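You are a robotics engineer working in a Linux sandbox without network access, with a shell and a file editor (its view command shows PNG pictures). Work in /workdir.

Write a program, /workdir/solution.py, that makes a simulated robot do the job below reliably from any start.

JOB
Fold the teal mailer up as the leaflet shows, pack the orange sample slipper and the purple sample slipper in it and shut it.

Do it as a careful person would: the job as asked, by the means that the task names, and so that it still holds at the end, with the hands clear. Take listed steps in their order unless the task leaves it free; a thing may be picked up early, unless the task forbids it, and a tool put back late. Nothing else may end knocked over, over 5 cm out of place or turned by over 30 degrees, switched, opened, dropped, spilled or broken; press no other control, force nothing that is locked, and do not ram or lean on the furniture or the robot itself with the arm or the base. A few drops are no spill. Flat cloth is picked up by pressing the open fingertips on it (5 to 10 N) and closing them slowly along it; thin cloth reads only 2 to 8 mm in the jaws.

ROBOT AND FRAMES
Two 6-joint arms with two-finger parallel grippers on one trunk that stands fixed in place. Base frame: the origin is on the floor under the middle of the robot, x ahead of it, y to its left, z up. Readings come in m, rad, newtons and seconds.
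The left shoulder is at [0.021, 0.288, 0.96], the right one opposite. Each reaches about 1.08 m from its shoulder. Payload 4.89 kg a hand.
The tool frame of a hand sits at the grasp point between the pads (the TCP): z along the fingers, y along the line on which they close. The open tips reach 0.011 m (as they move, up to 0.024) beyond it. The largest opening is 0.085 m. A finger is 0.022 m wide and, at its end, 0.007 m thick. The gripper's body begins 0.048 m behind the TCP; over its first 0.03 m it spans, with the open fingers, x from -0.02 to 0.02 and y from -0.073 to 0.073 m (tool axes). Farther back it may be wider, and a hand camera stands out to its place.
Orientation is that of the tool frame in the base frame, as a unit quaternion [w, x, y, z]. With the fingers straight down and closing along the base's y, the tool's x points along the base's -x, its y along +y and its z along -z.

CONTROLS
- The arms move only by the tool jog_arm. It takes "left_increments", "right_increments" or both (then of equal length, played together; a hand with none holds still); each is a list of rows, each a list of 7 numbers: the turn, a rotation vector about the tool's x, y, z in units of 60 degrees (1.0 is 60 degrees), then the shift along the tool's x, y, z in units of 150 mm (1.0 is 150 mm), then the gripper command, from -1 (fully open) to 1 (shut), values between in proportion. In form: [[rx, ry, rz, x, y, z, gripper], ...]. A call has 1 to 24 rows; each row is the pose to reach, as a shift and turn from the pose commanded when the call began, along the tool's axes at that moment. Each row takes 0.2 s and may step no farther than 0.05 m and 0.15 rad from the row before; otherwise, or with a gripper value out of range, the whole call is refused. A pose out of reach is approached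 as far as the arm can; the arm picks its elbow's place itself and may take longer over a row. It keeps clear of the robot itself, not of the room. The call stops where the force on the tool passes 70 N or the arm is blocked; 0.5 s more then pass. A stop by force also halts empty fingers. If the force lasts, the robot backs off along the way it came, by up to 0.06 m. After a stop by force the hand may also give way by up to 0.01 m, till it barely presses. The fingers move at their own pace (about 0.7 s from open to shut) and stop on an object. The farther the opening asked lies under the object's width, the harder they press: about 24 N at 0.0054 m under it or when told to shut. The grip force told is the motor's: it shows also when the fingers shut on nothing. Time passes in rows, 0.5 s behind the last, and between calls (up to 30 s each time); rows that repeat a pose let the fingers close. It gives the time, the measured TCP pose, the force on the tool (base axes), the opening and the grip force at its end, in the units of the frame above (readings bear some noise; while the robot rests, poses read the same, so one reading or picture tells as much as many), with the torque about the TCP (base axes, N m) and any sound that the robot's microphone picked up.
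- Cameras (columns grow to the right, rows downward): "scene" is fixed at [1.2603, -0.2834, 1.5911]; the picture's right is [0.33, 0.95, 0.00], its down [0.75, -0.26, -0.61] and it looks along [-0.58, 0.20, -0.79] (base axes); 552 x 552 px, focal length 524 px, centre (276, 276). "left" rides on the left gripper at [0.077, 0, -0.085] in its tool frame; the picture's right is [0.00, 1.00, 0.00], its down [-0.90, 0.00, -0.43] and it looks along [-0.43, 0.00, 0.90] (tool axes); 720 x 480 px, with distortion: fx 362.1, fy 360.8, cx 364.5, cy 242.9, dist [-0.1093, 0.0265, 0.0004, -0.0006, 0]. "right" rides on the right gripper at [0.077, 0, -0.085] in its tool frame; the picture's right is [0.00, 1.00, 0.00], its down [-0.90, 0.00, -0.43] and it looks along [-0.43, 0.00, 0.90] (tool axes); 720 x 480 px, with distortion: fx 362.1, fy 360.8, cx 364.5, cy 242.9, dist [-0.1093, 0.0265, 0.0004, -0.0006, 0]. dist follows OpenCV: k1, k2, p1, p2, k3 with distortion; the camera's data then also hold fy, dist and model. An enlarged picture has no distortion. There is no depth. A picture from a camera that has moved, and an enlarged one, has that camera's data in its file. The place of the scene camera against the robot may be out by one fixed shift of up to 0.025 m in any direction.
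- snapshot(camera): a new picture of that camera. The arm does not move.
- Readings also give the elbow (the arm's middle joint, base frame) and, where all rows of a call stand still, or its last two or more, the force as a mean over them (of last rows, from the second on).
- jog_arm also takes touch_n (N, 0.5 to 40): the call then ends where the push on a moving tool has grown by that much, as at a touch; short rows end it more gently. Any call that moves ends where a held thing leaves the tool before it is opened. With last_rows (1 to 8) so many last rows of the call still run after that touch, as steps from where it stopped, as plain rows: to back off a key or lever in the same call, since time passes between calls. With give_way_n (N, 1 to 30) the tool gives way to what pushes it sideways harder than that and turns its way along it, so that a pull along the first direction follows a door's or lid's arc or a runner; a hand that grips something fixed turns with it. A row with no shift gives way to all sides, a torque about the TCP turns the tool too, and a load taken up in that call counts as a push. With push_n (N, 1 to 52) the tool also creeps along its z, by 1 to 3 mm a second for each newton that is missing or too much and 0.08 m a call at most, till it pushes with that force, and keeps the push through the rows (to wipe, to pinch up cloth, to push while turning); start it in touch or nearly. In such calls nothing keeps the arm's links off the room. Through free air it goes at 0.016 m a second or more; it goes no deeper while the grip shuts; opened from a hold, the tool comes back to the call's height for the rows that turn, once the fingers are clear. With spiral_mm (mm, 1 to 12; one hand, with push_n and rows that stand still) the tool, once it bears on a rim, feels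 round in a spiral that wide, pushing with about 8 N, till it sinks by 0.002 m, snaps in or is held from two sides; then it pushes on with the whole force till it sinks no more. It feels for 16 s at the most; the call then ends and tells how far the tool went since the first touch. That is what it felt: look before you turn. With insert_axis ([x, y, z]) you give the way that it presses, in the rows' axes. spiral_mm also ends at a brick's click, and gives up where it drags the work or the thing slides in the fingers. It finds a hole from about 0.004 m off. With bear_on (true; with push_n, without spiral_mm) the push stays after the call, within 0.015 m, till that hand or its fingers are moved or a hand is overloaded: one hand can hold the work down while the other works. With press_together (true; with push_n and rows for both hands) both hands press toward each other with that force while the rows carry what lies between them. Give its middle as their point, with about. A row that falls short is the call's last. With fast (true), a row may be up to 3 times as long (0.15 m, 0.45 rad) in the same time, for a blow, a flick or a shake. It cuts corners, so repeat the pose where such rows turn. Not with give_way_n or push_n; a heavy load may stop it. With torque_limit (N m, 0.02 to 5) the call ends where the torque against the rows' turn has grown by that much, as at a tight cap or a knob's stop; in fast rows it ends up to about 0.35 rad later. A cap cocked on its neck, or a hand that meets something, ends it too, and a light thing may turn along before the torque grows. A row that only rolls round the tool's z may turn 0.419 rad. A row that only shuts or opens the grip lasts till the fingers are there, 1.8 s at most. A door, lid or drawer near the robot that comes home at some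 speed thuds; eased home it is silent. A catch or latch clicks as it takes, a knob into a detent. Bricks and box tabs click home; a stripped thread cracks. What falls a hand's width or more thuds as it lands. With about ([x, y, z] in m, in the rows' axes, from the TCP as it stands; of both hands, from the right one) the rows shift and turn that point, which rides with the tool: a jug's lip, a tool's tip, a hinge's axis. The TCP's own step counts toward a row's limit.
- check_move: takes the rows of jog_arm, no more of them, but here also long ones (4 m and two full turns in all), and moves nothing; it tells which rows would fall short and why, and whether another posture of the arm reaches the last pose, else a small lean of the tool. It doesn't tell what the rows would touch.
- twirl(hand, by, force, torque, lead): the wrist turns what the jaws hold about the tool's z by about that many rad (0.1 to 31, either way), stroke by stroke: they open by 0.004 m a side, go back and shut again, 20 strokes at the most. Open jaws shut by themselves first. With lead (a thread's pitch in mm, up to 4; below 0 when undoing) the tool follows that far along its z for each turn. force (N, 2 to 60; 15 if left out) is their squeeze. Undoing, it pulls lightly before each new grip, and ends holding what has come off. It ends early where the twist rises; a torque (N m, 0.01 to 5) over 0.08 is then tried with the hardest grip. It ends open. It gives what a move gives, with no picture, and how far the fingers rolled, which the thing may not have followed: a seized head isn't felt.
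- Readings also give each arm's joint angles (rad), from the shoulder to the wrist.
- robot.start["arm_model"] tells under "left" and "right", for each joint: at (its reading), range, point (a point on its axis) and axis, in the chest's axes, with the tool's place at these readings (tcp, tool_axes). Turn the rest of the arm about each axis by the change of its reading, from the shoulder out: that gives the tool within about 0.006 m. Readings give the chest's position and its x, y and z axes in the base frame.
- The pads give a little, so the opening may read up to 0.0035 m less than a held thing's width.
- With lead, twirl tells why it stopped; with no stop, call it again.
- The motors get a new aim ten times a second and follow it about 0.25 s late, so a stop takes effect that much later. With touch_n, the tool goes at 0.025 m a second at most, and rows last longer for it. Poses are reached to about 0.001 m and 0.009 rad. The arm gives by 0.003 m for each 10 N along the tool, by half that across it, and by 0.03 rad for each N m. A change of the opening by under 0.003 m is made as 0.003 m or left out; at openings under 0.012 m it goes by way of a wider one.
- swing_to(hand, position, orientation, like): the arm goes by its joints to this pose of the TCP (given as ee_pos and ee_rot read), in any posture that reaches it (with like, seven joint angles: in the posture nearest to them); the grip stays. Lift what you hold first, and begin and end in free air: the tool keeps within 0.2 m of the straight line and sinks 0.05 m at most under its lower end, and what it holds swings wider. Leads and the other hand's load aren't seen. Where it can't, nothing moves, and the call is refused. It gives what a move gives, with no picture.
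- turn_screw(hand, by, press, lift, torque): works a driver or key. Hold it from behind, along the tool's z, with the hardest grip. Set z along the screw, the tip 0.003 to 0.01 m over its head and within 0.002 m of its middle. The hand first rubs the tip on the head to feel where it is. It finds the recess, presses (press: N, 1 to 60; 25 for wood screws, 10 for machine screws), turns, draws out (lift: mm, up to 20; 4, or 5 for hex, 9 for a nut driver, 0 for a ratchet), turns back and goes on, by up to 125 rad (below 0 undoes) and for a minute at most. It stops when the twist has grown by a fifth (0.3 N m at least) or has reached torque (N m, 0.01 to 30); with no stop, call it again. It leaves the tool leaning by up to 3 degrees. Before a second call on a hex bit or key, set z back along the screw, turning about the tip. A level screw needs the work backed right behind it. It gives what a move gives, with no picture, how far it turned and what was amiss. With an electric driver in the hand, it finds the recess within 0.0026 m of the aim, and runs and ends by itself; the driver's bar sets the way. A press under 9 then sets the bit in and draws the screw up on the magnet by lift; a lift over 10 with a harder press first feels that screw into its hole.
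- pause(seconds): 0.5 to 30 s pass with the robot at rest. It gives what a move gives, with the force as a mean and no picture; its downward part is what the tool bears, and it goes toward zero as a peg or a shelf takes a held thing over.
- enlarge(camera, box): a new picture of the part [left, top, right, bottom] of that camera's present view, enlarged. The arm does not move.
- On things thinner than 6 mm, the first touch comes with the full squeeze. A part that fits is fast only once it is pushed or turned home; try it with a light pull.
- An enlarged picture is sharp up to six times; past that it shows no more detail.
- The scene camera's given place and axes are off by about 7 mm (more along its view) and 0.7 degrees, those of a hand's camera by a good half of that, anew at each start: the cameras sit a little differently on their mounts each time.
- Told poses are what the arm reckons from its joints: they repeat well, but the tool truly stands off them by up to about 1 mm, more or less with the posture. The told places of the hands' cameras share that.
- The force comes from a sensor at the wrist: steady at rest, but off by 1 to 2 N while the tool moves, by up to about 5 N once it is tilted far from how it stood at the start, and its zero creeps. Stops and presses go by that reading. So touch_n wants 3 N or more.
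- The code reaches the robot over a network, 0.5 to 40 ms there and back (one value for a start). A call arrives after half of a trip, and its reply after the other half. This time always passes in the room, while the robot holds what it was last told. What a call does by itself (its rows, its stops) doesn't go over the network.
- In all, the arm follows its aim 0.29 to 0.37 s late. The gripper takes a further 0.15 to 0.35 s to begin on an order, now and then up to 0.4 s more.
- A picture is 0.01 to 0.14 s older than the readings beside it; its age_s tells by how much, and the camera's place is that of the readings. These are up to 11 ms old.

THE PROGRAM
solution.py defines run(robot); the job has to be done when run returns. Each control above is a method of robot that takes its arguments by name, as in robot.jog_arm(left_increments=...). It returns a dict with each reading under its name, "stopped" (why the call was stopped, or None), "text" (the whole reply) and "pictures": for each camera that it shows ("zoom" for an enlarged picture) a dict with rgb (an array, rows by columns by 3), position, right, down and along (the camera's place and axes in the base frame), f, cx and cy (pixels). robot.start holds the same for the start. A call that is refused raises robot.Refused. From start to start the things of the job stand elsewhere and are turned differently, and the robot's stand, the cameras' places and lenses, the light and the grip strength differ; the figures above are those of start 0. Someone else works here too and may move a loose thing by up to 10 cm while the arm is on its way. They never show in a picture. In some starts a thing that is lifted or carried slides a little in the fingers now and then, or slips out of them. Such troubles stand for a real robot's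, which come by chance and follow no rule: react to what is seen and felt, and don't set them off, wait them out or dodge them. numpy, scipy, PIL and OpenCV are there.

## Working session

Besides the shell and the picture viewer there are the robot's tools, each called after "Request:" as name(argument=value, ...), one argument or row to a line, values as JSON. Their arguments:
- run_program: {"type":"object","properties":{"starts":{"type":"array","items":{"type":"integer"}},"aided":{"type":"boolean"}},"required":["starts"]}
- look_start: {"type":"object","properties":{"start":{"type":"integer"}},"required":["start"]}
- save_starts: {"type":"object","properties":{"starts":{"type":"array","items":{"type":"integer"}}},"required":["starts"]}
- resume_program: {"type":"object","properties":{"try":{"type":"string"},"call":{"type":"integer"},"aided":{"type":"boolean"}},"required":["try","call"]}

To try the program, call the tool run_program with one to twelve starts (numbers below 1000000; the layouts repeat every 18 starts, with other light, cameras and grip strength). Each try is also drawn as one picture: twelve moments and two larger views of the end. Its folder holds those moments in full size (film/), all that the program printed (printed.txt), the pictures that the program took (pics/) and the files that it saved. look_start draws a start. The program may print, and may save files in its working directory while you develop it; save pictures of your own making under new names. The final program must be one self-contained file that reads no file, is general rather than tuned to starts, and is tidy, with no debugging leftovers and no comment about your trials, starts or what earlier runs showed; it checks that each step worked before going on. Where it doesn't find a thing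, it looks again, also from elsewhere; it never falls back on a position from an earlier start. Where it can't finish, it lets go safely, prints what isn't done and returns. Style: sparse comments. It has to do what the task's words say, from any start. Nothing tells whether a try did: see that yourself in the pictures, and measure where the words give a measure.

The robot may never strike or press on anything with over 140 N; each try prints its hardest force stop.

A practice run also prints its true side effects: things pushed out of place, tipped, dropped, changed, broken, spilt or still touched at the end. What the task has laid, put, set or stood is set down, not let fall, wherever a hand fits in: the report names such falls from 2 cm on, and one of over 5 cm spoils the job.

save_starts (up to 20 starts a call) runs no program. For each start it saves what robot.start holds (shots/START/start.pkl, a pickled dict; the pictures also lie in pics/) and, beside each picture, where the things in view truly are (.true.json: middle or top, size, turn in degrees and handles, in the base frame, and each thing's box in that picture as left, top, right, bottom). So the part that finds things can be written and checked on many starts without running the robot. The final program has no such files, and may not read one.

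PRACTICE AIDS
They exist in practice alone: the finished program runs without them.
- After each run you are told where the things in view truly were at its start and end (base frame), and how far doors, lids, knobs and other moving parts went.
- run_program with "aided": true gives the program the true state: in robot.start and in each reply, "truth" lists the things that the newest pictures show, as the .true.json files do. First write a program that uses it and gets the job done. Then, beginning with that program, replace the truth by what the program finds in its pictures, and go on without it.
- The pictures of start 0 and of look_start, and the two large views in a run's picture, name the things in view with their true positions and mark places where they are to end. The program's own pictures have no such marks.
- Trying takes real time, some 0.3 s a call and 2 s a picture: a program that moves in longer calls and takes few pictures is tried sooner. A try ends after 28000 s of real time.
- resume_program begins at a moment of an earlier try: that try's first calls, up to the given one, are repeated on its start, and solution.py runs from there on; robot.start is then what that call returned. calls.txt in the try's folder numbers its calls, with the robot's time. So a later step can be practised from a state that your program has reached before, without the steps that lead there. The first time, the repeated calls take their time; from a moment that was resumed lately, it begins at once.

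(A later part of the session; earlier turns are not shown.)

```bash
cd /workdir && cat src/c_paths.py src/g_steps.py
```

```text
from b_motion import *


# The hands' paths, in the mailer's frame, for its right side; the left side's are their mirror images.
def mirrored(path, sx):
    path = np.array(path, float)
    if sx < 0:
        path[..., [0, 3]] *= -1
        path[..., 5] = 180 - path[..., 5]
    return path


def tip_radius(p, way):
    """How far the shut fingertips stand out from their middle in this direction."""
    R = tool_axes(p)
    return 11 * abs(way @ R[:, 0]) + 4.5 * abs(way @ R[:, 1])


def against(point, way, p):
    """The pose p, moved so that its fingertips touch a face at this point from the side that way points to."""
    return moved(p, point + way * tip_radius(p, way) - p[:3])


class Edge:
    """A flap's free edge, where a finger can take it along by friction. It may be slanted to the crease."""

    def __init__(self, panel, crease, out, reach, slant=0):
        self.panel, self.pivot, self.reach, self.slant = panel, np.r_[crease, 0.0], reach, slant
        self.out, self.normal = heading(out), heading(out + slant)

    def state(self, folds):
        """The edge's angle over the table and its distance, seen from the crease."""
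        middle = self.pivot + UP * CARD / 2
        d = apply(panel_frames(folds)[self.panel], middle + self.out * self.reach) - middle
        return bearing([d @ self.out, d[2]]), np.hypot(d @ self.out, d[2])

    def finger(self, angle, reach=None):
        reach = self.reach if reach is None else reach
        tip = self.pivot + reach * (self.out * cos(angle) + UP * sin(angle)) + self.normal * (11 + 1.5 * sin(angle))
        return pose(tip, bearing(self.normal), 0.6 * self.slant * min(angle / 45, 1), bearing(self.out) + 90)

    def path(self, top):
        return np.array([self.finger(0, self.reach + 9)] + [self.finger(a) for a in np.linspace(0, top, 4)])


def front_edge(sx):
    return Edge("front", (sx * 25, -HALF_Y), 270, WALL)


def back_edge(sx):
    return Edge(HANDS[sx > 0] + " wing", (sx * 124, HALF_Y), 90, 244.5 - HALF_Y, -sx * 19)


def side_edge(sx):
    return Edge(HANDS[sx > 0] + " inner", (sx * HALF_X, -12), 90 - 90 * sx, SIDE + STRIP + INNER)


def sweep_path(crease, out, reaches, laps, angles, leans, camera=None):
    """Pushes a flap over from behind, with the fingers lapping its free edge."""
    o, path = heading(out), []
    for a, lean, reach, lap in np.broadcast(angles, leans, reaches, laps):
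        along, behind = o * cos(a) + UP * sin(a), o * sin(a) - UP * cos(a)
        touch = reach * along - lap * (o * sin(lean) + UP * cos(lean) if a < 90 - lean else along)
        tip = np.r_[crease, CARD / 2] + CARD / 2 * behind + touch + 11 * (o * cos(lean) - UP * sin(lean))
        path.append(pose(tip, out if camera is None else camera, lean, out))


def front_path(angles):
    return sweep_path((30, -HALF_Y), 270, WALL, np.interp(angles, [10, 25], [6, 13]), angles,
                      np.interp(angles, [65, 125], [14, 10]))


def back_path(angles):
    """Pushes the lid up by its end, then slides down it to fold the back wall itself."""
    return sweep_path((15, HALF_Y), 90, np.interp(angles, [110, 135], [254.4, 70]), 20, angles,
                      np.interp(angles, [60, 110], [0, 15]))


def upright_path():
    return sweep_path((50, HALF_Y), 90, 254.4, 20, np.arange(60, 98, 6.0), 0, 270)


def ear_path(sy):
    """Swings an ear in and on flat against its wall. Behind the lid the hand leans round the wing."""
    stance = np.array([(-68, 20, 25, 335), (-51, 20, 25, 335), (-17, 26, 10, 340), (0, 31, 0, 335),
                       (34, 30, -19, 330), (68, 20, -20, 330), (119, 6, -15, 310), (172, 5, -25, 310)]
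                      if sy > 0 else [(-68, 5, -3, 270), (0, 7, -3, 270), (90, 10, -6, 270), (172, 5, 8, 270)])
    path = []
    for e in np.linspace(-68, 172, 20):
        along, behind = heading(-sy * e), heading(sy * (90 - e))
        point = [EAR_X, sy * HALF_Y, 23] + along * np.interp(e, [0, 60], [50, 45]) + behind * CARD / 2
        hand = [np.interp(e, stance[:, 0], column) for column in stance.T[1:]]
        path.append(against(point, behind, np.r_[0, 0, 0, hand, 0]))


def roll_path():
    """One open hand raises the side wall and rolls it over; the outer finger keeps the wall upright."""
    def inner_finger(x, z, width=56, lean=0):
        return pose([x + width / 2 * cos(lean), 0, z - width / 2 * sin(lean)], 270, lean, 0, width)

    path = [inner_finger(HALF_X + 12 + 134 * cos(a), 134 * sin(a) - 18.5) for a in np.arange(25, 91, 8.0)]
    path += [inner_finger(100 - 48 * cos(a) + 6 * sin(a), 70 + 48 * sin(a), width, lean) for a, width, lean in (
        (75, 62, 6), (60, 70, 14), (45, 78, 24), (33, 78, 33), (24, 59, 35), (12, 57, 28), (0, 56, 20))]
    path += [inner_finger(*p) for p in ((50, 60, 56, 12), (52, 46, 54, 4), (56, 32, 50), (61, 15, 45))]


def wing_path():
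    """Swings a wing in and on flat against the lid, pushing near the lid's crease so that the lid hardly gives."""
    stance = np.array([(-25, 5, 15, 260, 0), (0, 10, 20, 260, 0), (20, 15, 15, 255, 9), (40, 20, 10, 245, 8),
                       (70, 30, 0, 235, 3), (100, 33, -14, 235, 0), (130, 28, -20, 255, -5), (155, 20, -18, 260, -8),
                       (174, 15, -20, 260, -13)])
    path = []
    for w in np.linspace(-25, 174, 20):
        *hand, lid = [np.interp(w, stance[:, 0], column) for column in stance.T[1:]]
        T = panel_frames({"back": 90, "lid": lid, "right wing": w})["right wing"]
        path.append(against(apply(T, [WING_X + 33, LID_Y + 37, 0]), -T[:3, 2], np.r_[0, 0, 0, hand, 0]))


def tuck_path(lid):
    """Buckles the tuck flap forward by pressing on its edge, then pushes it on by its face."""
    path = []
    for lid, tuck, squeeze in ((lid, 0, -8), (lid, 0, 3), (lid + 5, 5, 4), (6, 12, 5), (8, 25, 4), (10, 45, 2),
                               (12, 65, 1), (14, 77, 0), (20, 86, 0), (27, 95, 0), (33, 104, 0), (38, 110, 0)):
        T = panel_frames({"back": 90, "lid": lid, "tuck": tuck})["tuck"]
        p = pose([0, 0, 0], 270)
        path.append(moved(p, apply(T, [0, 322, 0]) + [0, 3, -squeeze] if lid + tuck < 90 else
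                          apply(T, [0, 308, 0]) - [0, 11, 0]))


def shutting_path(camera):
    """With one finger on the lid and one on the tuck flap, leads the flap in behind the front wall."""
    path, width, lean = [], 42, 30
    for lid, tuck in ((12, 45), (18, 55), (24, 68), (30, 82), (40, 96), (50, 108), (58, 114), (64, 114), (68, 113),
                      (72, 110)):
        T = panel_frames({"back": 90, "lid": lid, "tuck": tuck})["tuck"]
        reach = min(width * cos(lid - lean) / sin(tuck) - 1.5, 40)
        front = apply(T, [0, TUCK_Y + reach, 0])
        path.append(pose(front + width / 2 * np.array([0, cos(lean), sin(lean)]), camera, lean, 270, width))
    for lid, width, lean in ((73, 60, 22), (76, 75, 10), (82, 80, 0), (90, 80, 0)):
        rear = apply(panel_frames({"back": 90, "lid": lid})["lid"], [0, TUCK_Y - 33, 0])
        path.append(pose(rear - width / 2 * np.array([0, cos(lean), sin(lean)]), camera, lean, 270, width))


WALL_TOP = pose([-35, -HALF_Y, 67.7], 270, 20, 180)
BACKSTOP = pose([-8, 75.2, 35], 180, 42, 115)
LID_TOP = pose([0, -55, 68], 270)


def slipper_grips():
    """Ways to take a slipper, in its own frame with x towards the toe, and how much speaks against each."""
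    grips = []
    for lean in range(-60, 61, 10):
        for twist in (0, -20, 20):
            cost = abs(lean) / 10 + abs(twist) / 4
            for camera in (90, 270):
                strap = np.r_[0, 0, 18 + 9 * abs(sin(lean)), 8, lean, camera, 76 if twist else 64]
                grips.append(np.r_[carried(placed(29, 0, 0, twist), strap), cost])
                sole = np.r_[0, 0, 3 + 11 * abs(sin(lean)), lean, 0, camera - 90, 82]
                grips += [np.r_[carried(placed(x, 0, 0, twist), sole), cost + 3 + abs(x) / 25] for x in (-48, -15, 48)]
    return np.array(grips)[:, :7], np.array(grips)[:, 7]
from f_sight import *


LIFT_STOPS = (3, 7, 11, 15, 20, 25, 31, 38, 46, 55, 65, 75, 85)
SWAYS = ({"front": 94, "back": 98}, {"front": 82, "back": 82})


def inside(sx):
    return [(sx * x, y) for x in (0, 20, 40) for y in (-25, -10, 5)]


def beside(sx):
    return [(sx * x, y) for x in (145, 158) for y in (-25, -10)]


def side_work():
    return np.vstack([side_edge(1).path(70), roll_path()])


class Folding(Sight):
    """The folds. The hand h works on the mailer's side of the same name while the other one holds it."""

    def on(self, path, h="right"):
        return carried(self.world.box, mirrored(path, SIGN[h]))

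    def felt(self, h, zero):
        return (self.force(h) - zero) @ self.world.box[:3, :3]

    def nudge(self, h, by, width=None, **options):
        self.shift(h, self.world.box[:3, :3] @ by, width, **options)

    def expect(self, h, **folds):
        self.world.folds.update({f"{h} {name}".replace("_", " "): angle for name, angle in folds.items()})

    def best_hold(self, h, spots, work, states):
        """The pose for holding the card down that leaves most room, also to the other hand on its path."""
        leans = [(0, 0)] + [(lean, towards) for lean in (12, 22, 32) for towards in range(0, 360, 45)]
        poses = np.array([pose([x, y, 0], camera, *lean) for x, y in spots for camera in range(0, 360, 45)
                          for lean in leans])
        poses[:, 2] = CARD + np.abs(tool_axes(poses)[:, 2, :2]) @ [11, 4.5]
        room = np.minimum(22.0, self.world.support(self.on(poses)[:, :3]) - 15)
        for state in states:
            k = room > 0
            if k.any():
                room[k] = np.minimum(room[k], self.clearance(
                    h, self.on(poses[k]), None, {**self.world.folds, **state}, ("base",), True))
        theirs = self.arms[OTHER[h]].solve(resample(work, 30, 20))[2].reshape(-1, 4)
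        theirs, best = theirs[theirs[:, 3] > 8.5], (-np.inf, poses[0])
        room -= length(poses[:, 3:5]) / 10
        for i in np.argsort(-room):
            if room[i] <= max(best[0], -5):
                break
            gap = gap_between(self.arms[h].solve(self.on(poses[i]))[2], theirs) - 5
            best = max(best, (min(room[i], gap), poses[i]), key=lambda found: found[0])
        return best[1], best[0]

    def hold(self, h, spots, force, work, states=({},)):
        p, room = self.best_hold(h, spots, work, states)
        if room < -3:
            raise Trouble("no room to hold the mailer down")
        self.press(h, self.on(p), force)

    def press(self, h, p, force):
        """Presses on the card with the shut fingertips, without pushing it sideways."""
        self.travel(h, moved(p, UP * 8))
        self.confirm()
        zero = self.force(h)
        self.nudge(h, -UP * (8.5 + force / 4), step=6)
        for _ in range(5):
            f = self.felt(h, zero)
            if length(f[:2]) < 2.5 and abs(f[2] - force) < 0.1 * force + 1:
                return
            self.nudge(h, np.r_[f[:2] / 3, np.clip((f[2] - force) / 2.1, -9, 9)], step=6)
        if abs(self.felt(h, zero)[2] - force) > 0.3 * force:
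            raise Trouble("the card is not held down")

    def let_go(self, h):
        p = self.aim[h].copy()
        p[:3] = self.measured(h)[:3]
        self.go(h, moved(p, UP * 2), moved(p, UP * 12), step=8)

    def bite(self, h, touch, normal, force):
        """Feels for the table beside a card's edge, then creeps against the edge until it presses with this force."""
        self.travel(h, moved(touch, normal * 7 + UP * 9))
        zero = self.force(h)
        self.shift(h, -UP * 11, step=5, rest=1)
        self.shift(h, UP * max(self.force(h)[2] - zero[2] - 1.5, 0) / 2.6 - normal * 3.5, step=4, rest=1)
        sliding, f = self.force(h), 0
        while f < force:
            if (touch - self.aim[h])[:3] @ normal > 4 + force / 1.5:
                raise Trouble("the card's edge is not where it was seen")
            self.shift(h, -normal * np.clip((force - f) / 2.5, 1, 1.5 if f < 2 else 3))
            f = (self.force(h) - sliding) @ normal
        return zero

    def lift_edge(self, h, edge, force, stops, bowing=0):
        """Carries a flap's free edge up by friction, pressing it towards its crease all the way."""
        last, reach = edge.state(self.world.folds)
        if last < 2:
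            last, reach = 0, edge.reach
        touch = edge.finger(last, reach)
        zero = self.bite(h, self.on(touch), self.world.box[:3, :3] @ edge.normal, force - 1)
        offset = apply(np.linalg.inv(self.world.box), self.aim[h][:3]) - touch[:3]
        reach, offset = reach + offset @ edge.out, offset - edge.out * (offset @ edge.out)
        for a in [a for a in stops if a > last + 2]:
            f, before = self.felt(h, zero), reach
            if f @ edge.normal < 0.2 * force * cos(last):
                raise Trouble("the flap slipped off the finger")
            wanted = min(force, np.interp(last, [20, 45], [force, 7]))
            reach -= np.clip((wanted - f @ (edge.normal * cos(last) + UP * sin(last))) / 2.8, -0.6, 1.5)
            reach -= bowing * (a - last) * np.interp(a, [0, 20, 46, 60], [0, 1, 1, 0])
            way = np.linspace((last, before), (a, reach), int(np.ceil((a - last) / 5)) + 1)[1:]
            self.go(h, self.on([moved(edge.finger(*w), offset) for w in way]), step=6)
            last = a
        return reach

    def overfold(self, h, path, first):
        """Folds a wall right over, as far as it goes, so that it springs back to upright."""
        self.travel(h, self.on(path([first]), h)[0])
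        zero = self.force(h)
        self.go(h, self.on(path(np.arange(first, 156, 5.0)), h), step=18, rest=1)
        for a in range(160, 201, 5):
            self.go(h, self.on(path([a]), h), step=4)
            if self.felt(h, zero)[2] > (30 if self.measured(h)[2] < self.world.table + 17 else 48):
                break
        self.go(h, self.on(path(np.arange(a, 60, -5.0)), h), step=25)

    def drag(self, h, finger, goal):
        """Slides the flat blank along under one fingertip."""
        self.give_room(h, resample([self.on(finger), carried(goal, finger)], 50))
        self.press(h, self.on(finger), 33)
        self.shift(h, (goal - self.world.box)[:3, 3], step=15, rest=1)
        self.world.box = goal
        self.let_go(h)

    def fold_front(self, h):
        edge = front_edge(SIGN[h])
        work = np.vstack([self.on(edge.path(55)), self.on(front_path(np.arange(20, 181, 20.0)), h)])
        self.hold(OTHER[h], [(x, y) for x in (-15, 15) for y in (22, 34)], 44, work, ({}, {"front": 160}))
        if self.world.folds["front"] < 17:
            self.lift_edge(h, edge, 15, (35, 55))
            self.nudge(h, edge.out * 45, step=20)
            self.world.folds["front"] = 22
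        self.overfold(h, front_path, min(self.world.folds["front"] - 6, 55))
        self.nudge(h, [0, -20, 20])
        self.world.folds["front"] = 88
        for side in HANDS:
            self.expect(side, front_ear=-41)
        self.let_go(OTHER[h])

    def carry(self, h, grip, stops):
        """Takes the mailer by its front wall and slides it through these places."""
        path = [carried(B, grip) for B in stops]
        self.give_room(h, path)
        self.travel(h, self.on(moved(grip, [0, -45 * cos(self.world.folds["front"]), 0], 45)))
        self.go(h, self.on(grip), rest=4)
        if not CARD / 2 < self.width(h) < 2 * CARD:
            raise Trouble("the front wall is not between the fingers")
        try:
            self.go(h, path, step=15, degrees=4, rest=1)
        finally:
            self.world.move_box(stops[np.argmin(length((np.array(path) - self.aim[h])[:, :3]))])
        self.shift(h, width=40, rest=3, loose=True)
        self.shift(h, UP * 50)

    def lift_back(self, h):
        edge = back_edge(SIGN[h])
        self.hold(OTHER[h], [(SIGN[h] * x, y) for x in (25, 45) for y in (-15, 0)], 34, self.on(edge.path(85)),
                  ({}, {"back": 85, "lid": 12}))
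        self.lift_edge(h, edge, 4.5, LIFT_STOPS, 0.1)
        self.go(h, self.on([moved(edge.finger(a), -UP * 12) for a in range(80, 29, -5)]), step=20)
        self.nudge(h, edge.normal * 25)
        self.world.folds["back"] = 40
        self.let_go(OTHER[h])

    def fold_back(self, h):
        first = min(self.world.folds["back"] + self.world.folds["lid"] - 6, 70)
        states = [{"back": a, "left back ear": e, "right back ear": e} for a, e in ((90, 0), (120, 0), (140, -20), (160, -75))]
        self.hold(OTHER[h], beside(-SIGN[h]), 35, self.on(back_path(np.arange(first, 181, 15.0)), h), states)
        self.overfold(h, back_path, first)
        self.nudge(h, UP * 40)
        self.world.folds.update(back=92, front=85)
        for side in HANDS:
            self.expect(side, back_ear=-41)
        self.let_go(OTHER[h])

    def fold_ears(self, h):
        self.hold(OTHER[h], inside(-SIGN[h]), 22, self.on(np.vstack([ear_path(1), ear_path(-1)]), h), SWAYS)
        for name, sy in ((h + " back ear", 1), (h + " front ear", -1)):
            if self.world.folds[name] < 80:
                path = self.on(ear_path(sy), h)
                self.travel(h, path[0])
                self.go(h, path, step=15, rest=2)
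                self.go(h, path[:-8:-1], moved(path[-8], UP * 45), step=20)
                self.world.folds[name] = 88
        self.let_go(OTHER[h])

    def stand_walls(self, h):
        """Eases the front and back walls in as far as their creases will let them stay."""
        front, back = self.on([pose([50, y, 45], 270) for y in (-110, -77.5)], h), self.on(upright_path(), h)
        self.hold(OTHER[h], beside(-SIGN[h]), 15, np.vstack([front, back]), SWAYS)
        self.travel(h, front[0])
        self.go(h, front, front[0], step=12)
        self.travel(h, back[0])
        self.go(h, back, step=20, rest=2)
        self.go(h, moved(back[-3], UP * 20), moved(back[-3], UP * 50))
        self.world.folds.update(front=90, back=92)
        self.let_go(OTHER[h])

    def raise_side(self, h):
        r = self.lift_edge(h, side_edge(SIGN[h]), 5, LIFT_STOPS[:-4], 0.11)
        path = self.on([pose([HALF_X + 11 + r * cos(a) + 1.5 * sin(a), np.interp(a, [52, 65], [-12, -40]),
                              r * sin(a) - np.interp(a, [46, 65], [0, 16])], 0) for a in np.arange(50, 76, 5.0)], h)
        self.go(h, path, step=12, rest=2)
        self.go(h, path[::-1], step=20)
        self.nudge(h, [SIGN[h] * 50, 0, 0])
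        self.expect(h, wall=27, strip=6, inner=2)

    def roll_side(self, h):
        """Rolls the inner wall over and down, and rocks the pinched walls until the tabs find their slots."""
        def pinch(width, lean, asked=0):
            return self.on(pose([102 - width / 2, 0, 14 + width / 2 * sin(lean)], 270, lean, 0, asked), h)

        path = self.on(roll_path(), h)
        self.travel(h, path[0])
        self.nudge(OTHER[h], UP * 7)
        self.go(h, path[:-4], step=15)
        self.go(h, path[-4:], step=8, loose=True)
        self.go(h, pinch(29, 0, 29), rest=1, loose=True)
        self.go(h, pinch(27, 0), rest=3, loose=True)
        for lean in (9, 0, 6, -1, 4, 0):
            self.go(h, pinch(max(self.width(h) - 3, 11), lean), degrees=3, rest=1, loose=True)
        for width in (14, 17, 30):
            self.shift(h, width=width, rest=2, loose=True)
        self.nudge(h, UP * 55)

    def fold_side(self, h):
        self.hold(OTHER[h], inside(-SIGN[h]), 30, self.on(side_work(), h), SWAYS)
        if side_edge(SIGN[h]).state(self.world.folds)[0] < 22:
            self.raise_side(h)
        self.clicks = 0
        self.roll_side(h)
        ridge = self.on(pose([97, 0, 68], 270), h)
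        self.go(h, moved(ridge, UP * 12), rest=3)
        self.go(h, moved(ridge, -UP * 8), step=6, rest=1)
        self.go(h, moved(ridge, UP * 12))
        self.expect(h, **dict.fromkeys(("wall", "strip", "inner"), 90 if self.clicks else 50))
        self.let_go(OTHER[h])

    def fold_wing(self, h):
        self.press(OTHER[h], self.on(WALL_TOP, h), 28)
        path = self.on(wing_path(), h)
        self.travel(h, path[0])
        self.go(h, path, step=12, rest=2)
        self.go(h, path[:-9:-1], step=20)
        self.nudge(h, [SIGN[h] * 30, -10, 20])
        self.expect(h, wing=90)
        self.let_go(OTHER[h])

    def back_up(self, h):
        """Stands the other hand behind the back wall, so that the mailer cannot slide away."""
        self.travel(OTHER[h], self.on(moved(BACKSTOP, [0, 8, 0]), h))
        self.confirm()
        self.go(OTHER[h], self.on(BACKSTOP, h))

    def fold_tuck(self, h):
        self.back_up(h)
        path = self.on(tuck_path(self.world.folds["lid"] + self.world.folds["back"] - 90), h)
        self.travel(h, path[0])
        self.go(h, path[1:], step=8, rest=1)
        self.go(h, path[:4:-1], moved(path[5], UP * 40), step=15)
        self.world.folds.update(lid=15, tuck=55)

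    def shut_lid(self, h):
        if self.world.folds["tuck"] < 35:
            self.fold_tuck(h)
        else:
            self.back_up(h)
        path = self.on(shutting_path(0), h)
        self.travel(h, moved(path[0], UP * 10), ("lid", "tuck"))
        for p in path:
            self.go(h, p, step=8, loose=True)
        self.nudge(h, -UP * 9, step=4)
        self.nudge(h, UP * 30, width=0)
        self.world.folds.update(lid=90, tuck=90)
        self.go(h, self.on(moved(LID_TOP, UP * 30)))
        self.go(h, self.on([moved(LID_TOP, UP * z) for z in (4, -7)]), step=6, rest=1)
        self.nudge(h, UP * 60)
        self.nudge(OTHER[h], [0, 15, 10])
```

```bash
cd /workdir && cat src/h_plan.py src/i_pack.py src/j_job.py
```

```text
from g_steps import *


def between(A, B, count=14, bulge=(0, 0), pace=1.0):
    """Places on the way from A to B, with the way bent by the bulge and the turn made early or late."""
    turned = wrap(yaw_of(B) - yaw_of(A))
    return [placed(*(A[:3, 3] + (B - A)[:3, 3] * s + np.r_[bulge, 0] * sin(180 * s)), yaw_of(A) + turned * s ** pace)
            for s in np.linspace(0, 1, count)]


def tasks():
    """For each fold: poses of the working hand, taken to be the right one, and a pose of the holding hand."""
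    middle = pose([-20, -10, 5], 225, 15, 180)
    aside = pose([-152, -15, 8], 225, 25, 180)
    return {
        "front": (np.vstack([front_edge(1).path(55)[::2], front_path([12, 60, 170])]), pose([0, 28, 5], 135, 22, 90)),
        "lift back": (back_edge(1).path(85)[::2], moved(middle, [50, 0, 0])),
        "back": (back_path([32, 70, 110, 170]), aside),
        "ears": (np.vstack([ear_path(1)[[0, 3, 5, 8, 12, 19]], ear_path(-1)[::6]]), middle),
        "stand": (upright_path()[::6], aside),
        "side": (side_work()[::4], middle),
        "wing": (wing_path()[::6], WALL_TOP),
        "shut": (np.vstack([tuck_path(0)[::11], shutting_path(0)[[0, 2, 4, 9, 13]]]), BACKSTOP),
    }


class Planning(Folding):
    """Chooses where on the table the work is done, and by which hand."""

    TASKS = tasks()

    def ease_of(self, task, h, places):
        eases, balls = [], []
        for hand, path in zip((h, OTHER[h]), self.TASKS[task]):
            poses = np.vstack([carried(B, mirrored(path, SIGN[h])) for B in places])
            eases.append(self.ease(hand, poses, SLIPPERS).reshape(len(places), -1).min(1))
            balls.append(self.arms[hand].solve(poses)[2].reshape(len(places), -1, 4))
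        gaps = [gap_between(*pair) + {"shut": -5, "wing": 12}.get(task, 45) for pair in zip(*balls)]
        return np.minimum.reduce(eases + [gaps, self.world.support(poses[:, :3]) - 25])

    def lie_of(self, places, folds, avoid=()):
        """How much room the mailer has in each of these places, and how well its base lies on the table."""
        outline, base = card_outline(folds), np.c_[PANELS["base"][3], np.zeros(4)]
        points = np.array([apply(B, outline) for B in places])
        others = [name for name in SLIPPERS if name not in avoid]
        room = np.minimum(self.world.room_distance(points) - 15, self.world.slipper_distance(points, others))
        return room.min(1), self.world.support(np.array([apply(B, base) for B in places])).min(1)

    def discomfort(self, places, todo, start):
        """Adds up how far each of these folds, made by the better of its hands, falls short of easy."""
        total = np.array(start, float)
        for task, hands in todo:
            k = np.flatnonzero(total < total.min() + 120)
            ease = np.max([self.ease_of(task, h, [places[i] for i in k]) for h in hands], 0)
            total[np.setdiff1d(np.arange(len(total)), k)] = np.inf
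            total[k] += (22 - ease).clip(0) ** 2 / 25
        return total

    def working_place(self, todo, avoid):
        folds = {**self.world.folds, "front": 90}
        places = [placed(*apply(self.world.corner, [u, v, 0])[:2], self.world.table, yaw)
                  for u in range(150, 421, 25) for v in range(120, 421, 25) for yaw in range(-130, -59, 10)]
        room, support = self.lie_of(places, folds, avoid)
        places = [B for B, r, s in zip(places, room, support) if r > 15 and s > 15]
        if not places:
            raise Trouble("there is no free place on the table to work in")
        awkward = [length(B[:2, 3] - [520, 0]) / 25 + abs(wrap(yaw_of(B) + 90 - bearing(B[:2, 3]) / 2)) / 4 for B in places]
        return places[np.argmin(self.discomfort(places, todo, awkward))]

    def way_to_carry(self, start, goal, avoid):
        """The hand, its grip on the front wall and the places through which it takes the mailer."""
        folds, best = {**self.world.folds, "front": 90}, (-np.inf,)
        ends = [np.minimum(found.min(), cap) for found, cap in zip(self.lie_of([start, goal], folds, avoid), (12, 0))]
        bulges = sorted(grid(*[(-100, -50, 0, 50, 100)] * 2).reshape(-1, 2), key=length)
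        for stops in (between(start, goal, 14, bulge, pace) for bulge in bulges for pace in (1, 0.7, 1.5)):
            lie = min(found.min() - end for found, end in zip(self.lie_of(stops, folds, avoid), ends))
            if lie > best[0]:
                for h in HANDS:
                    for grip in (pose([0, -HALF_Y, 36], camera) for camera in (0, 180)):
                        ease = self.ease(h, [carried(B, grip) for B in stops], SLIPPERS).min() - 10
                        best = max(best, (min(lie, ease), ease, h, grip, stops), key=lambda found: found[:2])
            if best[0] > -1:
                break
        return best[0], best[2:]

    def front_place(self, goal, avoid):
        """Where the blank has to be slid for the front wall's fold, and the way on from there."""
        box, shifts = self.world.box, grid(np.arange(-330, 61, 30), np.arange(-300, 391, 30), [0]).reshape(-1, 3)
        places = [frame(shift) @ box for shift in shifts]
        room, support = self.lie_of(places, self.world.folds, avoid)
        least = min(self.lie_of([box], self.world.folds, avoid)[0][0], 12) - 1
        places = [B for B, r, s in zip(places, room, support) if r > least and s > -15]
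        score = np.minimum(self.ease_of("front", "right", places), 20) - [length((B - box)[:3, 3]) / 30 for B in places]
        best = (-np.inf,)
        for i in np.argsort(-score)[:15]:
            if score[i] <= best[0]:
                break
            sliding = self.lie_of(between(box, places[i], 8), self.world.folds, avoid)[0].min() - least
            carrying, way = self.way_to_carry(places[i], goal, avoid)
            best = max(best, (score[i] + min(sliding, carrying + 1, 0), places[i], way), key=lambda found: found[0])
        return best[1:]

    def way_to_drag(self, goal):
        fingers = [(h, pose([0, 58, CARD], camera)) for h in HANDS for camera in range(0, 360, 90)]
        return max(fingers, key=lambda f: self.ease(f[0], [carried(B, f[1]) for B in between(self.world.box, goal, 5)]).min())

    def working_space(self, place, todo):
        """Balls that cover the hands at work on a mailer in this place."""
        balls = [self.arms[hand].solve(carried(place, mirrored(path, SIGN[h])))[2].reshape(-1, 4)
                 for task, hands in todo for h in hands for hand, path in zip((h, OTHER[h]), self.TASKS[task])]
        return np.vstack(balls)

    def free_places(self, name, balls):
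        """Places for a slipper that keep clear of these balls, of the other things and of the table's edges."""
        world, places, room = self.world, [], []
        rim = grid(np.linspace(-1, 1, 5), (-1, 1), [0]).reshape(-1, 3) * [*SLIPPER_HALF, 0]
        balls = balls[balls[:, 2] - balls[:, 3] < world.table + 80]
        for u, v, yaw in grid(np.arange(50, 720, 30), np.arange(50, 720, 30), np.arange(0, 180, 45)).reshape(-1, 3):
            T = world.corner @ placed(u, v, world.table - world.corner[2, 3], yaw)
            places.append(T)
            room.append((slipper_gap(T, balls[:, :3]) - balls[:, 3]).min() - 10)
        points = np.array([apply(T, rim) for T in places])
        room = np.minimum.reduce([room, world.support(points).min(1) - 5, world.room_distance(points).min(1) - 25,
                                  world.slipper_distance(points, (name,)).min(1) - 30]).clip(None, 15)
        return [T for T, r in zip(places, room) if r >= room.max() - 3]
from h_plan import *


SLOTS = (32, -29)
SQUEEZE = 28


class Packing(Planning):
    """Moves the slippers."""

    GRIPS, GRIP_COSTS = slipper_grips()

    def grip_ease(self, h, name, place, grips):
        far_off = pose([200, -SIGN[OTHER[h]] * 800, 1400], 180)
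        ease = self.clearance(h, carried(place, grips), far_off, skip=(name,), blunt=True)
        near = [grips, moved(grips, UP * 20), backed(grips, 45)]
        return np.minimum(ease, self.ease(h, carried(place, np.vstack(near)), SLIPPERS).reshape(3, -1).min(0) + 6)

    def best_grip(self, name, start, goals):
        """The hand, grip and goal with which a slipper is best taken from its start to one of these goals."""
        best = (0, None)
        for h in HANDS:
            taking = np.minimum(self.grip_ease(h, name, start, self.GRIPS), 10)
            k = np.flatnonzero(taking > 1)
            for goal in goals if len(k) else ():
                ease = np.minimum(taking[k], self.grip_ease(h, name, goal, moved(self.GRIPS[k], width=58)))
                score = np.where(ease > 1, 30 + ease - self.GRIP_COSTS[k], 0)
                best = max(best, (score.max(), (h, self.GRIPS[k[score.argmax()]], goal)), key=lambda found: found[0])
        return best[1]

    def take(self, name, h, grip):
        """Grips a slipper, after a close look at it, and lifts it a little."""
        start = self.world.slippers[name]
        self.travel(h, backed(carried(start, grip), 50), (name,))
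        found = self.find_slipper(name, self.views(start[None, :3, 3]))
        if found is not None:
            self.world.slippers[name] = found
        if found is None or apart(found, start) > 40:
            raise Trouble("the slipper has been moved")
        grip = carried(found, grip)
        self.go(h, backed(grip, 50), backed(grip, 12), step=12)
        self.go(h, grip, step=6, touch_n=12)
        self.shift(h, width=SQUEEZE, rest=4)
        self.shift(h, UP * 20, step=12)
        if self.width(h) < SQUEEZE + 2:
            raise Trouble("the slipper is not in the fingers")

    def bring(self, name, h, grip, goal):
        """Carries a slipper to this place, and finds out how it lies in the fingers by then."""
        (tcp, R), arm = tcp_of(grip), self.arms[h]
        sole = grid(np.linspace(-55, 55, 5), (-13, 13), [15]).reshape(-1, 3)
        arm.load = np.c_[(sole - tcp) @ R, np.full(len(sole), 15)]
        try:
            self.travel(h, carried(goal, grip))
        finally:
            arm.load = arm.load[:0]
        fit = SlipperFit(self.views(goal[None, :3, 3]), name, goal[:3, 3])
        held = fit.settle(goal, aloft=True)
        if self.width(h) < SQUEEZE + 1:
            raise Trouble("the slipper has slipped out")
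        return carried(np.linalg.inv(held), self.aim[h]) if fit.overlap(held) > 0.55 else grip

    def set_down(self, h, level):
        """Lowers the hand until the slipper bears on something. If that is a wall's top, it tries further in."""
        for _ in range(4):
            self.shift(h, UP * (level - self.aim[h][2]), step=5, touch_n=4)
            inwards = (self.world.box[:3, 3] - self.aim[h][:3]) * [1, 1, 0]
            if self.aim[h][2] < level + 18 or length(inwards) > 150:
                return
            self.go(h, moved(self.aim[h], UP * 12), moved(self.aim[h], UP * 12 + unit(inwards) * 7), step=10)
        self.shift(h, UP * (level - self.aim[h][2]), step=5, touch_n=15)

    def move_slipper(self, name, h, grip, goal):
        start, shut = self.world.slippers[name], moved(grip, width=SQUEEZE)
        over = frame(UP * (85 if goal[2, 3] > self.world.table + 2 else 20)) @ goal
        self.give_room(h, resample([moved(carried(T, grip), UP * 70) for T in (start, goal)], 60, 30))
        self.take(name, h, grip)
        del self.world.slippers[name]
        try:
            self.go(h, carried(over, self.bring(name, h, shut, over)), step=15)
        finally:
            if self.width(h) > SQUEEZE + 1:
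                self.set_down(h, goal[2, 3] + grip[2])
        self.world.slippers[name] = goal
        self.shift(h, width=min(self.width(h) + 24, 85), rest=3, loose=True)
        self.go(h, backed(self.aim[h], 45), step=20)

    def set_aside(self, name, balls, onwards=()):
        """Moves a slipper to the nearest free place; with goals given, to one from which it can go on to them."""
        start = self.world.slippers[name]
        places = sorted(self.free_places(name, balls), key=lambda T: length((T - start)[:3, 3]))
        places = [T for T in places if min(length((T[:3, 3] - arm.base)[:2]) for arm in self.arms.values()) < 800]
        for place in places[:60:2]:
            for goal in (place, place @ placed(0, 0, 0, 180)):
                move = self.best_grip(name, start, [goal])
                if move and (not onwards or self.best_grip(name, goal, onwards)):
                    return self.move_slipper(name, *move)
        raise Trouble(f"the {name} slipper cannot be reached")

    def pack(self, name):
        taken = [(np.linalg.inv(self.world.box) @ T)[1, 3] for other, T in self.world.slippers.items()
                 if other != name and self.world.packed(other)]
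        y = SLOTS[bool(taken and taken[0] > 0)]
        goals = [self.world.box @ placed(-12 * cos(yaw), y, CARD + 0.5, yaw) for yaw in (0, 180)]
        move = self.best_grip(name, self.world.slippers[name], goals)
        if move:
            return self.move_slipper(name, *move)
        card = apply(self.world.box, card_outline(self.world.folds))
        self.set_aside(name, np.c_[card, np.full(len(card), 45)], goals)
from i_pack import *


FOLDS = ([(task, (h,)) for task in ("ears", "side", "wing") for h in HANDS]
         + [(task, HANDS) for task in ("lift back", "back", "stand", "shut")])
FRONT_UP = {"front": 90, "left front ear": -45, "right front ear": -45}


def swept(places, folds):
    """Balls that cover the mailer's edges in these places."""
    points = np.vstack([apply(B, card_outline(folds)) for B in places])
    return np.c_[points, np.full(len(points), 10)]


class Job(Packing):
    """Takes the leaflet's steps one by one, and looks after each move whether it has done what it should."""

    def __init__(self, robot):
        super().__init__(robot)
        self.todo, self.place, self.first_place, self.space = FOLDS, None, None, None

    def attempt(self, what, action):
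        try:
            action()
            return True
        except (Trouble, self.robot.Refused) as trouble:
            print(f"{what}: {trouble}")
            self.come_free()
            return False

    def step(self, what, done, action, tries=5):
        for _ in range(tries):
            if done():
                return True
            self.attempt(what, action)
            if not any(self.attempt("looking", self.look) for _ in range(3)):
                return False
        return done()

    def come_free(self):
        """Loosens both hands from what they touch and draws them back a little."""
        for h in self.highest_first():
            if self.aim[h][2] < self.world.table + 280:
                with contextlib.suppress(Trouble, self.robot.Refused):
                    if self.width(h) > 1.5:
                        self.shift(h, width=min(self.width(h) + 16, 85), rest=3, loose=True)
                    self.go(h, backed(np.r_[self.measured(h)[:3] + UP * 4, self.aim[h][3:]], 25), step=10, loose=True)
                    self.adopt(h)

    def far_slippers(self):
        return [name for name, T in self.world.slippers.items() if length(T[:2, 3]) > 780]

    def clear_away(self, balls, names=SLIPPERS, gap=-5):
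        """Sets aside a slipper that lies among these balls, and tells whether there was one."""
        for name in names:
            room = slipper_gap(self.world.slippers[name], balls[:, :3]) - balls[:, 3]
            if room.min() < gap and not self.world.packed(name):
                self.set_aside(name, np.vstack([balls, self.space]))
                return True
        return False

    def lay_out(self):
        """Decides where the front wall is folded and where all the rest."""
        self.place = self.working_place(FOLDS, self.far_slippers())
        self.first_place, (_, _, stops) = self.front_place(self.place, self.far_slippers())
        self.space = np.vstack([swept(between(self.world.box, self.first_place, 6), {}), swept(stops, FRONT_UP),
                                self.working_space(self.first_place, [("front", ("right",))]),
                                self.working_space(self.place, FOLDS)])

    def begin(self):
        """Makes room, slides the blank within reach or folds its front wall, whichever is next."""
        if self.place is None or apart(self.first_place, self.world.box) > 25:
            self.lay_out()
        if self.clear_away(self.space, sorted(set(SLIPPERS) - set(self.far_slippers())), 0):
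            return
        if apart(self.first_place, self.world.box) > 25:
            self.drag(*self.way_to_drag(self.first_place), self.first_place)
        elif not self.clear_away(self.working_space(self.world.box, [("front", ("right",))])):
            self.fold_front("right")

    def take_to(self, place):
        h, grip, stops = self.way_to_carry(self.world.box, place, SLIPPERS)[1]
        if not self.clear_away(swept(stops, self.world.folds), gap=-12):
            self.carry(h, grip, stops)

    def fold(self, task, hands, action):
        """Makes one fold, or first moves the mailer or a slipper if it cannot be made as they lie."""
        self.todo = [entry for entry in self.todo if entry != (task, hands)]
        self.space = np.vstack([self.working_space(self.world.box, self.todo + [(task, hands)]),
                                swept([self.world.box], self.world.folds)])
        ease, h = max((min(self.ease_of(task, h, [self.world.box])[0], 25), h) for h in hands)
        place = self.working_place([(task, hands)] * 6 + self.todo, SLIPPERS) if ease < 0 else self.world.box
        if apart(place, self.world.box) > 15:
            self.take_to(place)
        elif not self.clear_away(self.working_space(place, [(task, (h,))])):
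            action(h)

    def pack_next(self):
        loose = [name for name in SLIPPERS if not self.world.packed(name)]
        self.pack(max(loose, key=lambda name: length(self.world.slippers[name][:2, 3])))

    def steps(self):
        world = self.world

        def folding(what, creases, angle, task, hands, action):
            return what, lambda: min(world.folds[name] for name in creases) > angle, lambda: self.fold(task, hands, action)

        yield "feeling for the table", lambda: self.calibration is None, self.feel_table
        yield "folding the front wall", lambda: world.folds["front"] > 84, self.begin, 11
        yield "turning the mailer", lambda: apart(self.place, world.box) < 25, lambda: self.take_to(self.place)
        yield folding("lifting the back wall", ["back"], 22, "lift back", HANDS, self.lift_back)
        yield folding("folding the back wall", ["back"], 85, "back", HANDS, self.fold_back)
        for h in HANDS:
            yield folding(f"folding the {h} ears", [h + " front ear", h + " back ear"], 78, "ears", (h,), self.fold_ears)
        yield folding("standing the walls upright", ["front", "back"], 86, "stand", HANDS, self.stand_walls)
        for h in HANDS:
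            yield folding(f"folding the {h} side", [h + " wall", h + " strip", h + " inner"], 80, "side", (h,), self.fold_side)
        yield "packing the slippers", lambda: all(map(world.packed, SLIPPERS)), self.pack_next, 12
        for h in HANDS:
            yield folding(f"folding the {h} wing", [h + " wing"], 83, "wing", (h,), self.fold_wing)
        yield folding("shutting the lid", ["lid"], 85, "shut", HANDS, self.shut_lid)

    def work(self):
        """Does the job and gives the steps that are left undone."""
        steps = list(self.steps())
        if any(self.attempt("finding the things", lambda: self.survey(lookout)) for lookout in LOOKOUTS):
            while steps and self.step(*steps[0]):
                steps.pop(0)
        return [what for what, *_ in steps]


def run(robot):
    undone = Job(robot).work()
    print("Not done: " + ", ".join(undone) if undone else "The mailer is folded, packed and shut.")
```

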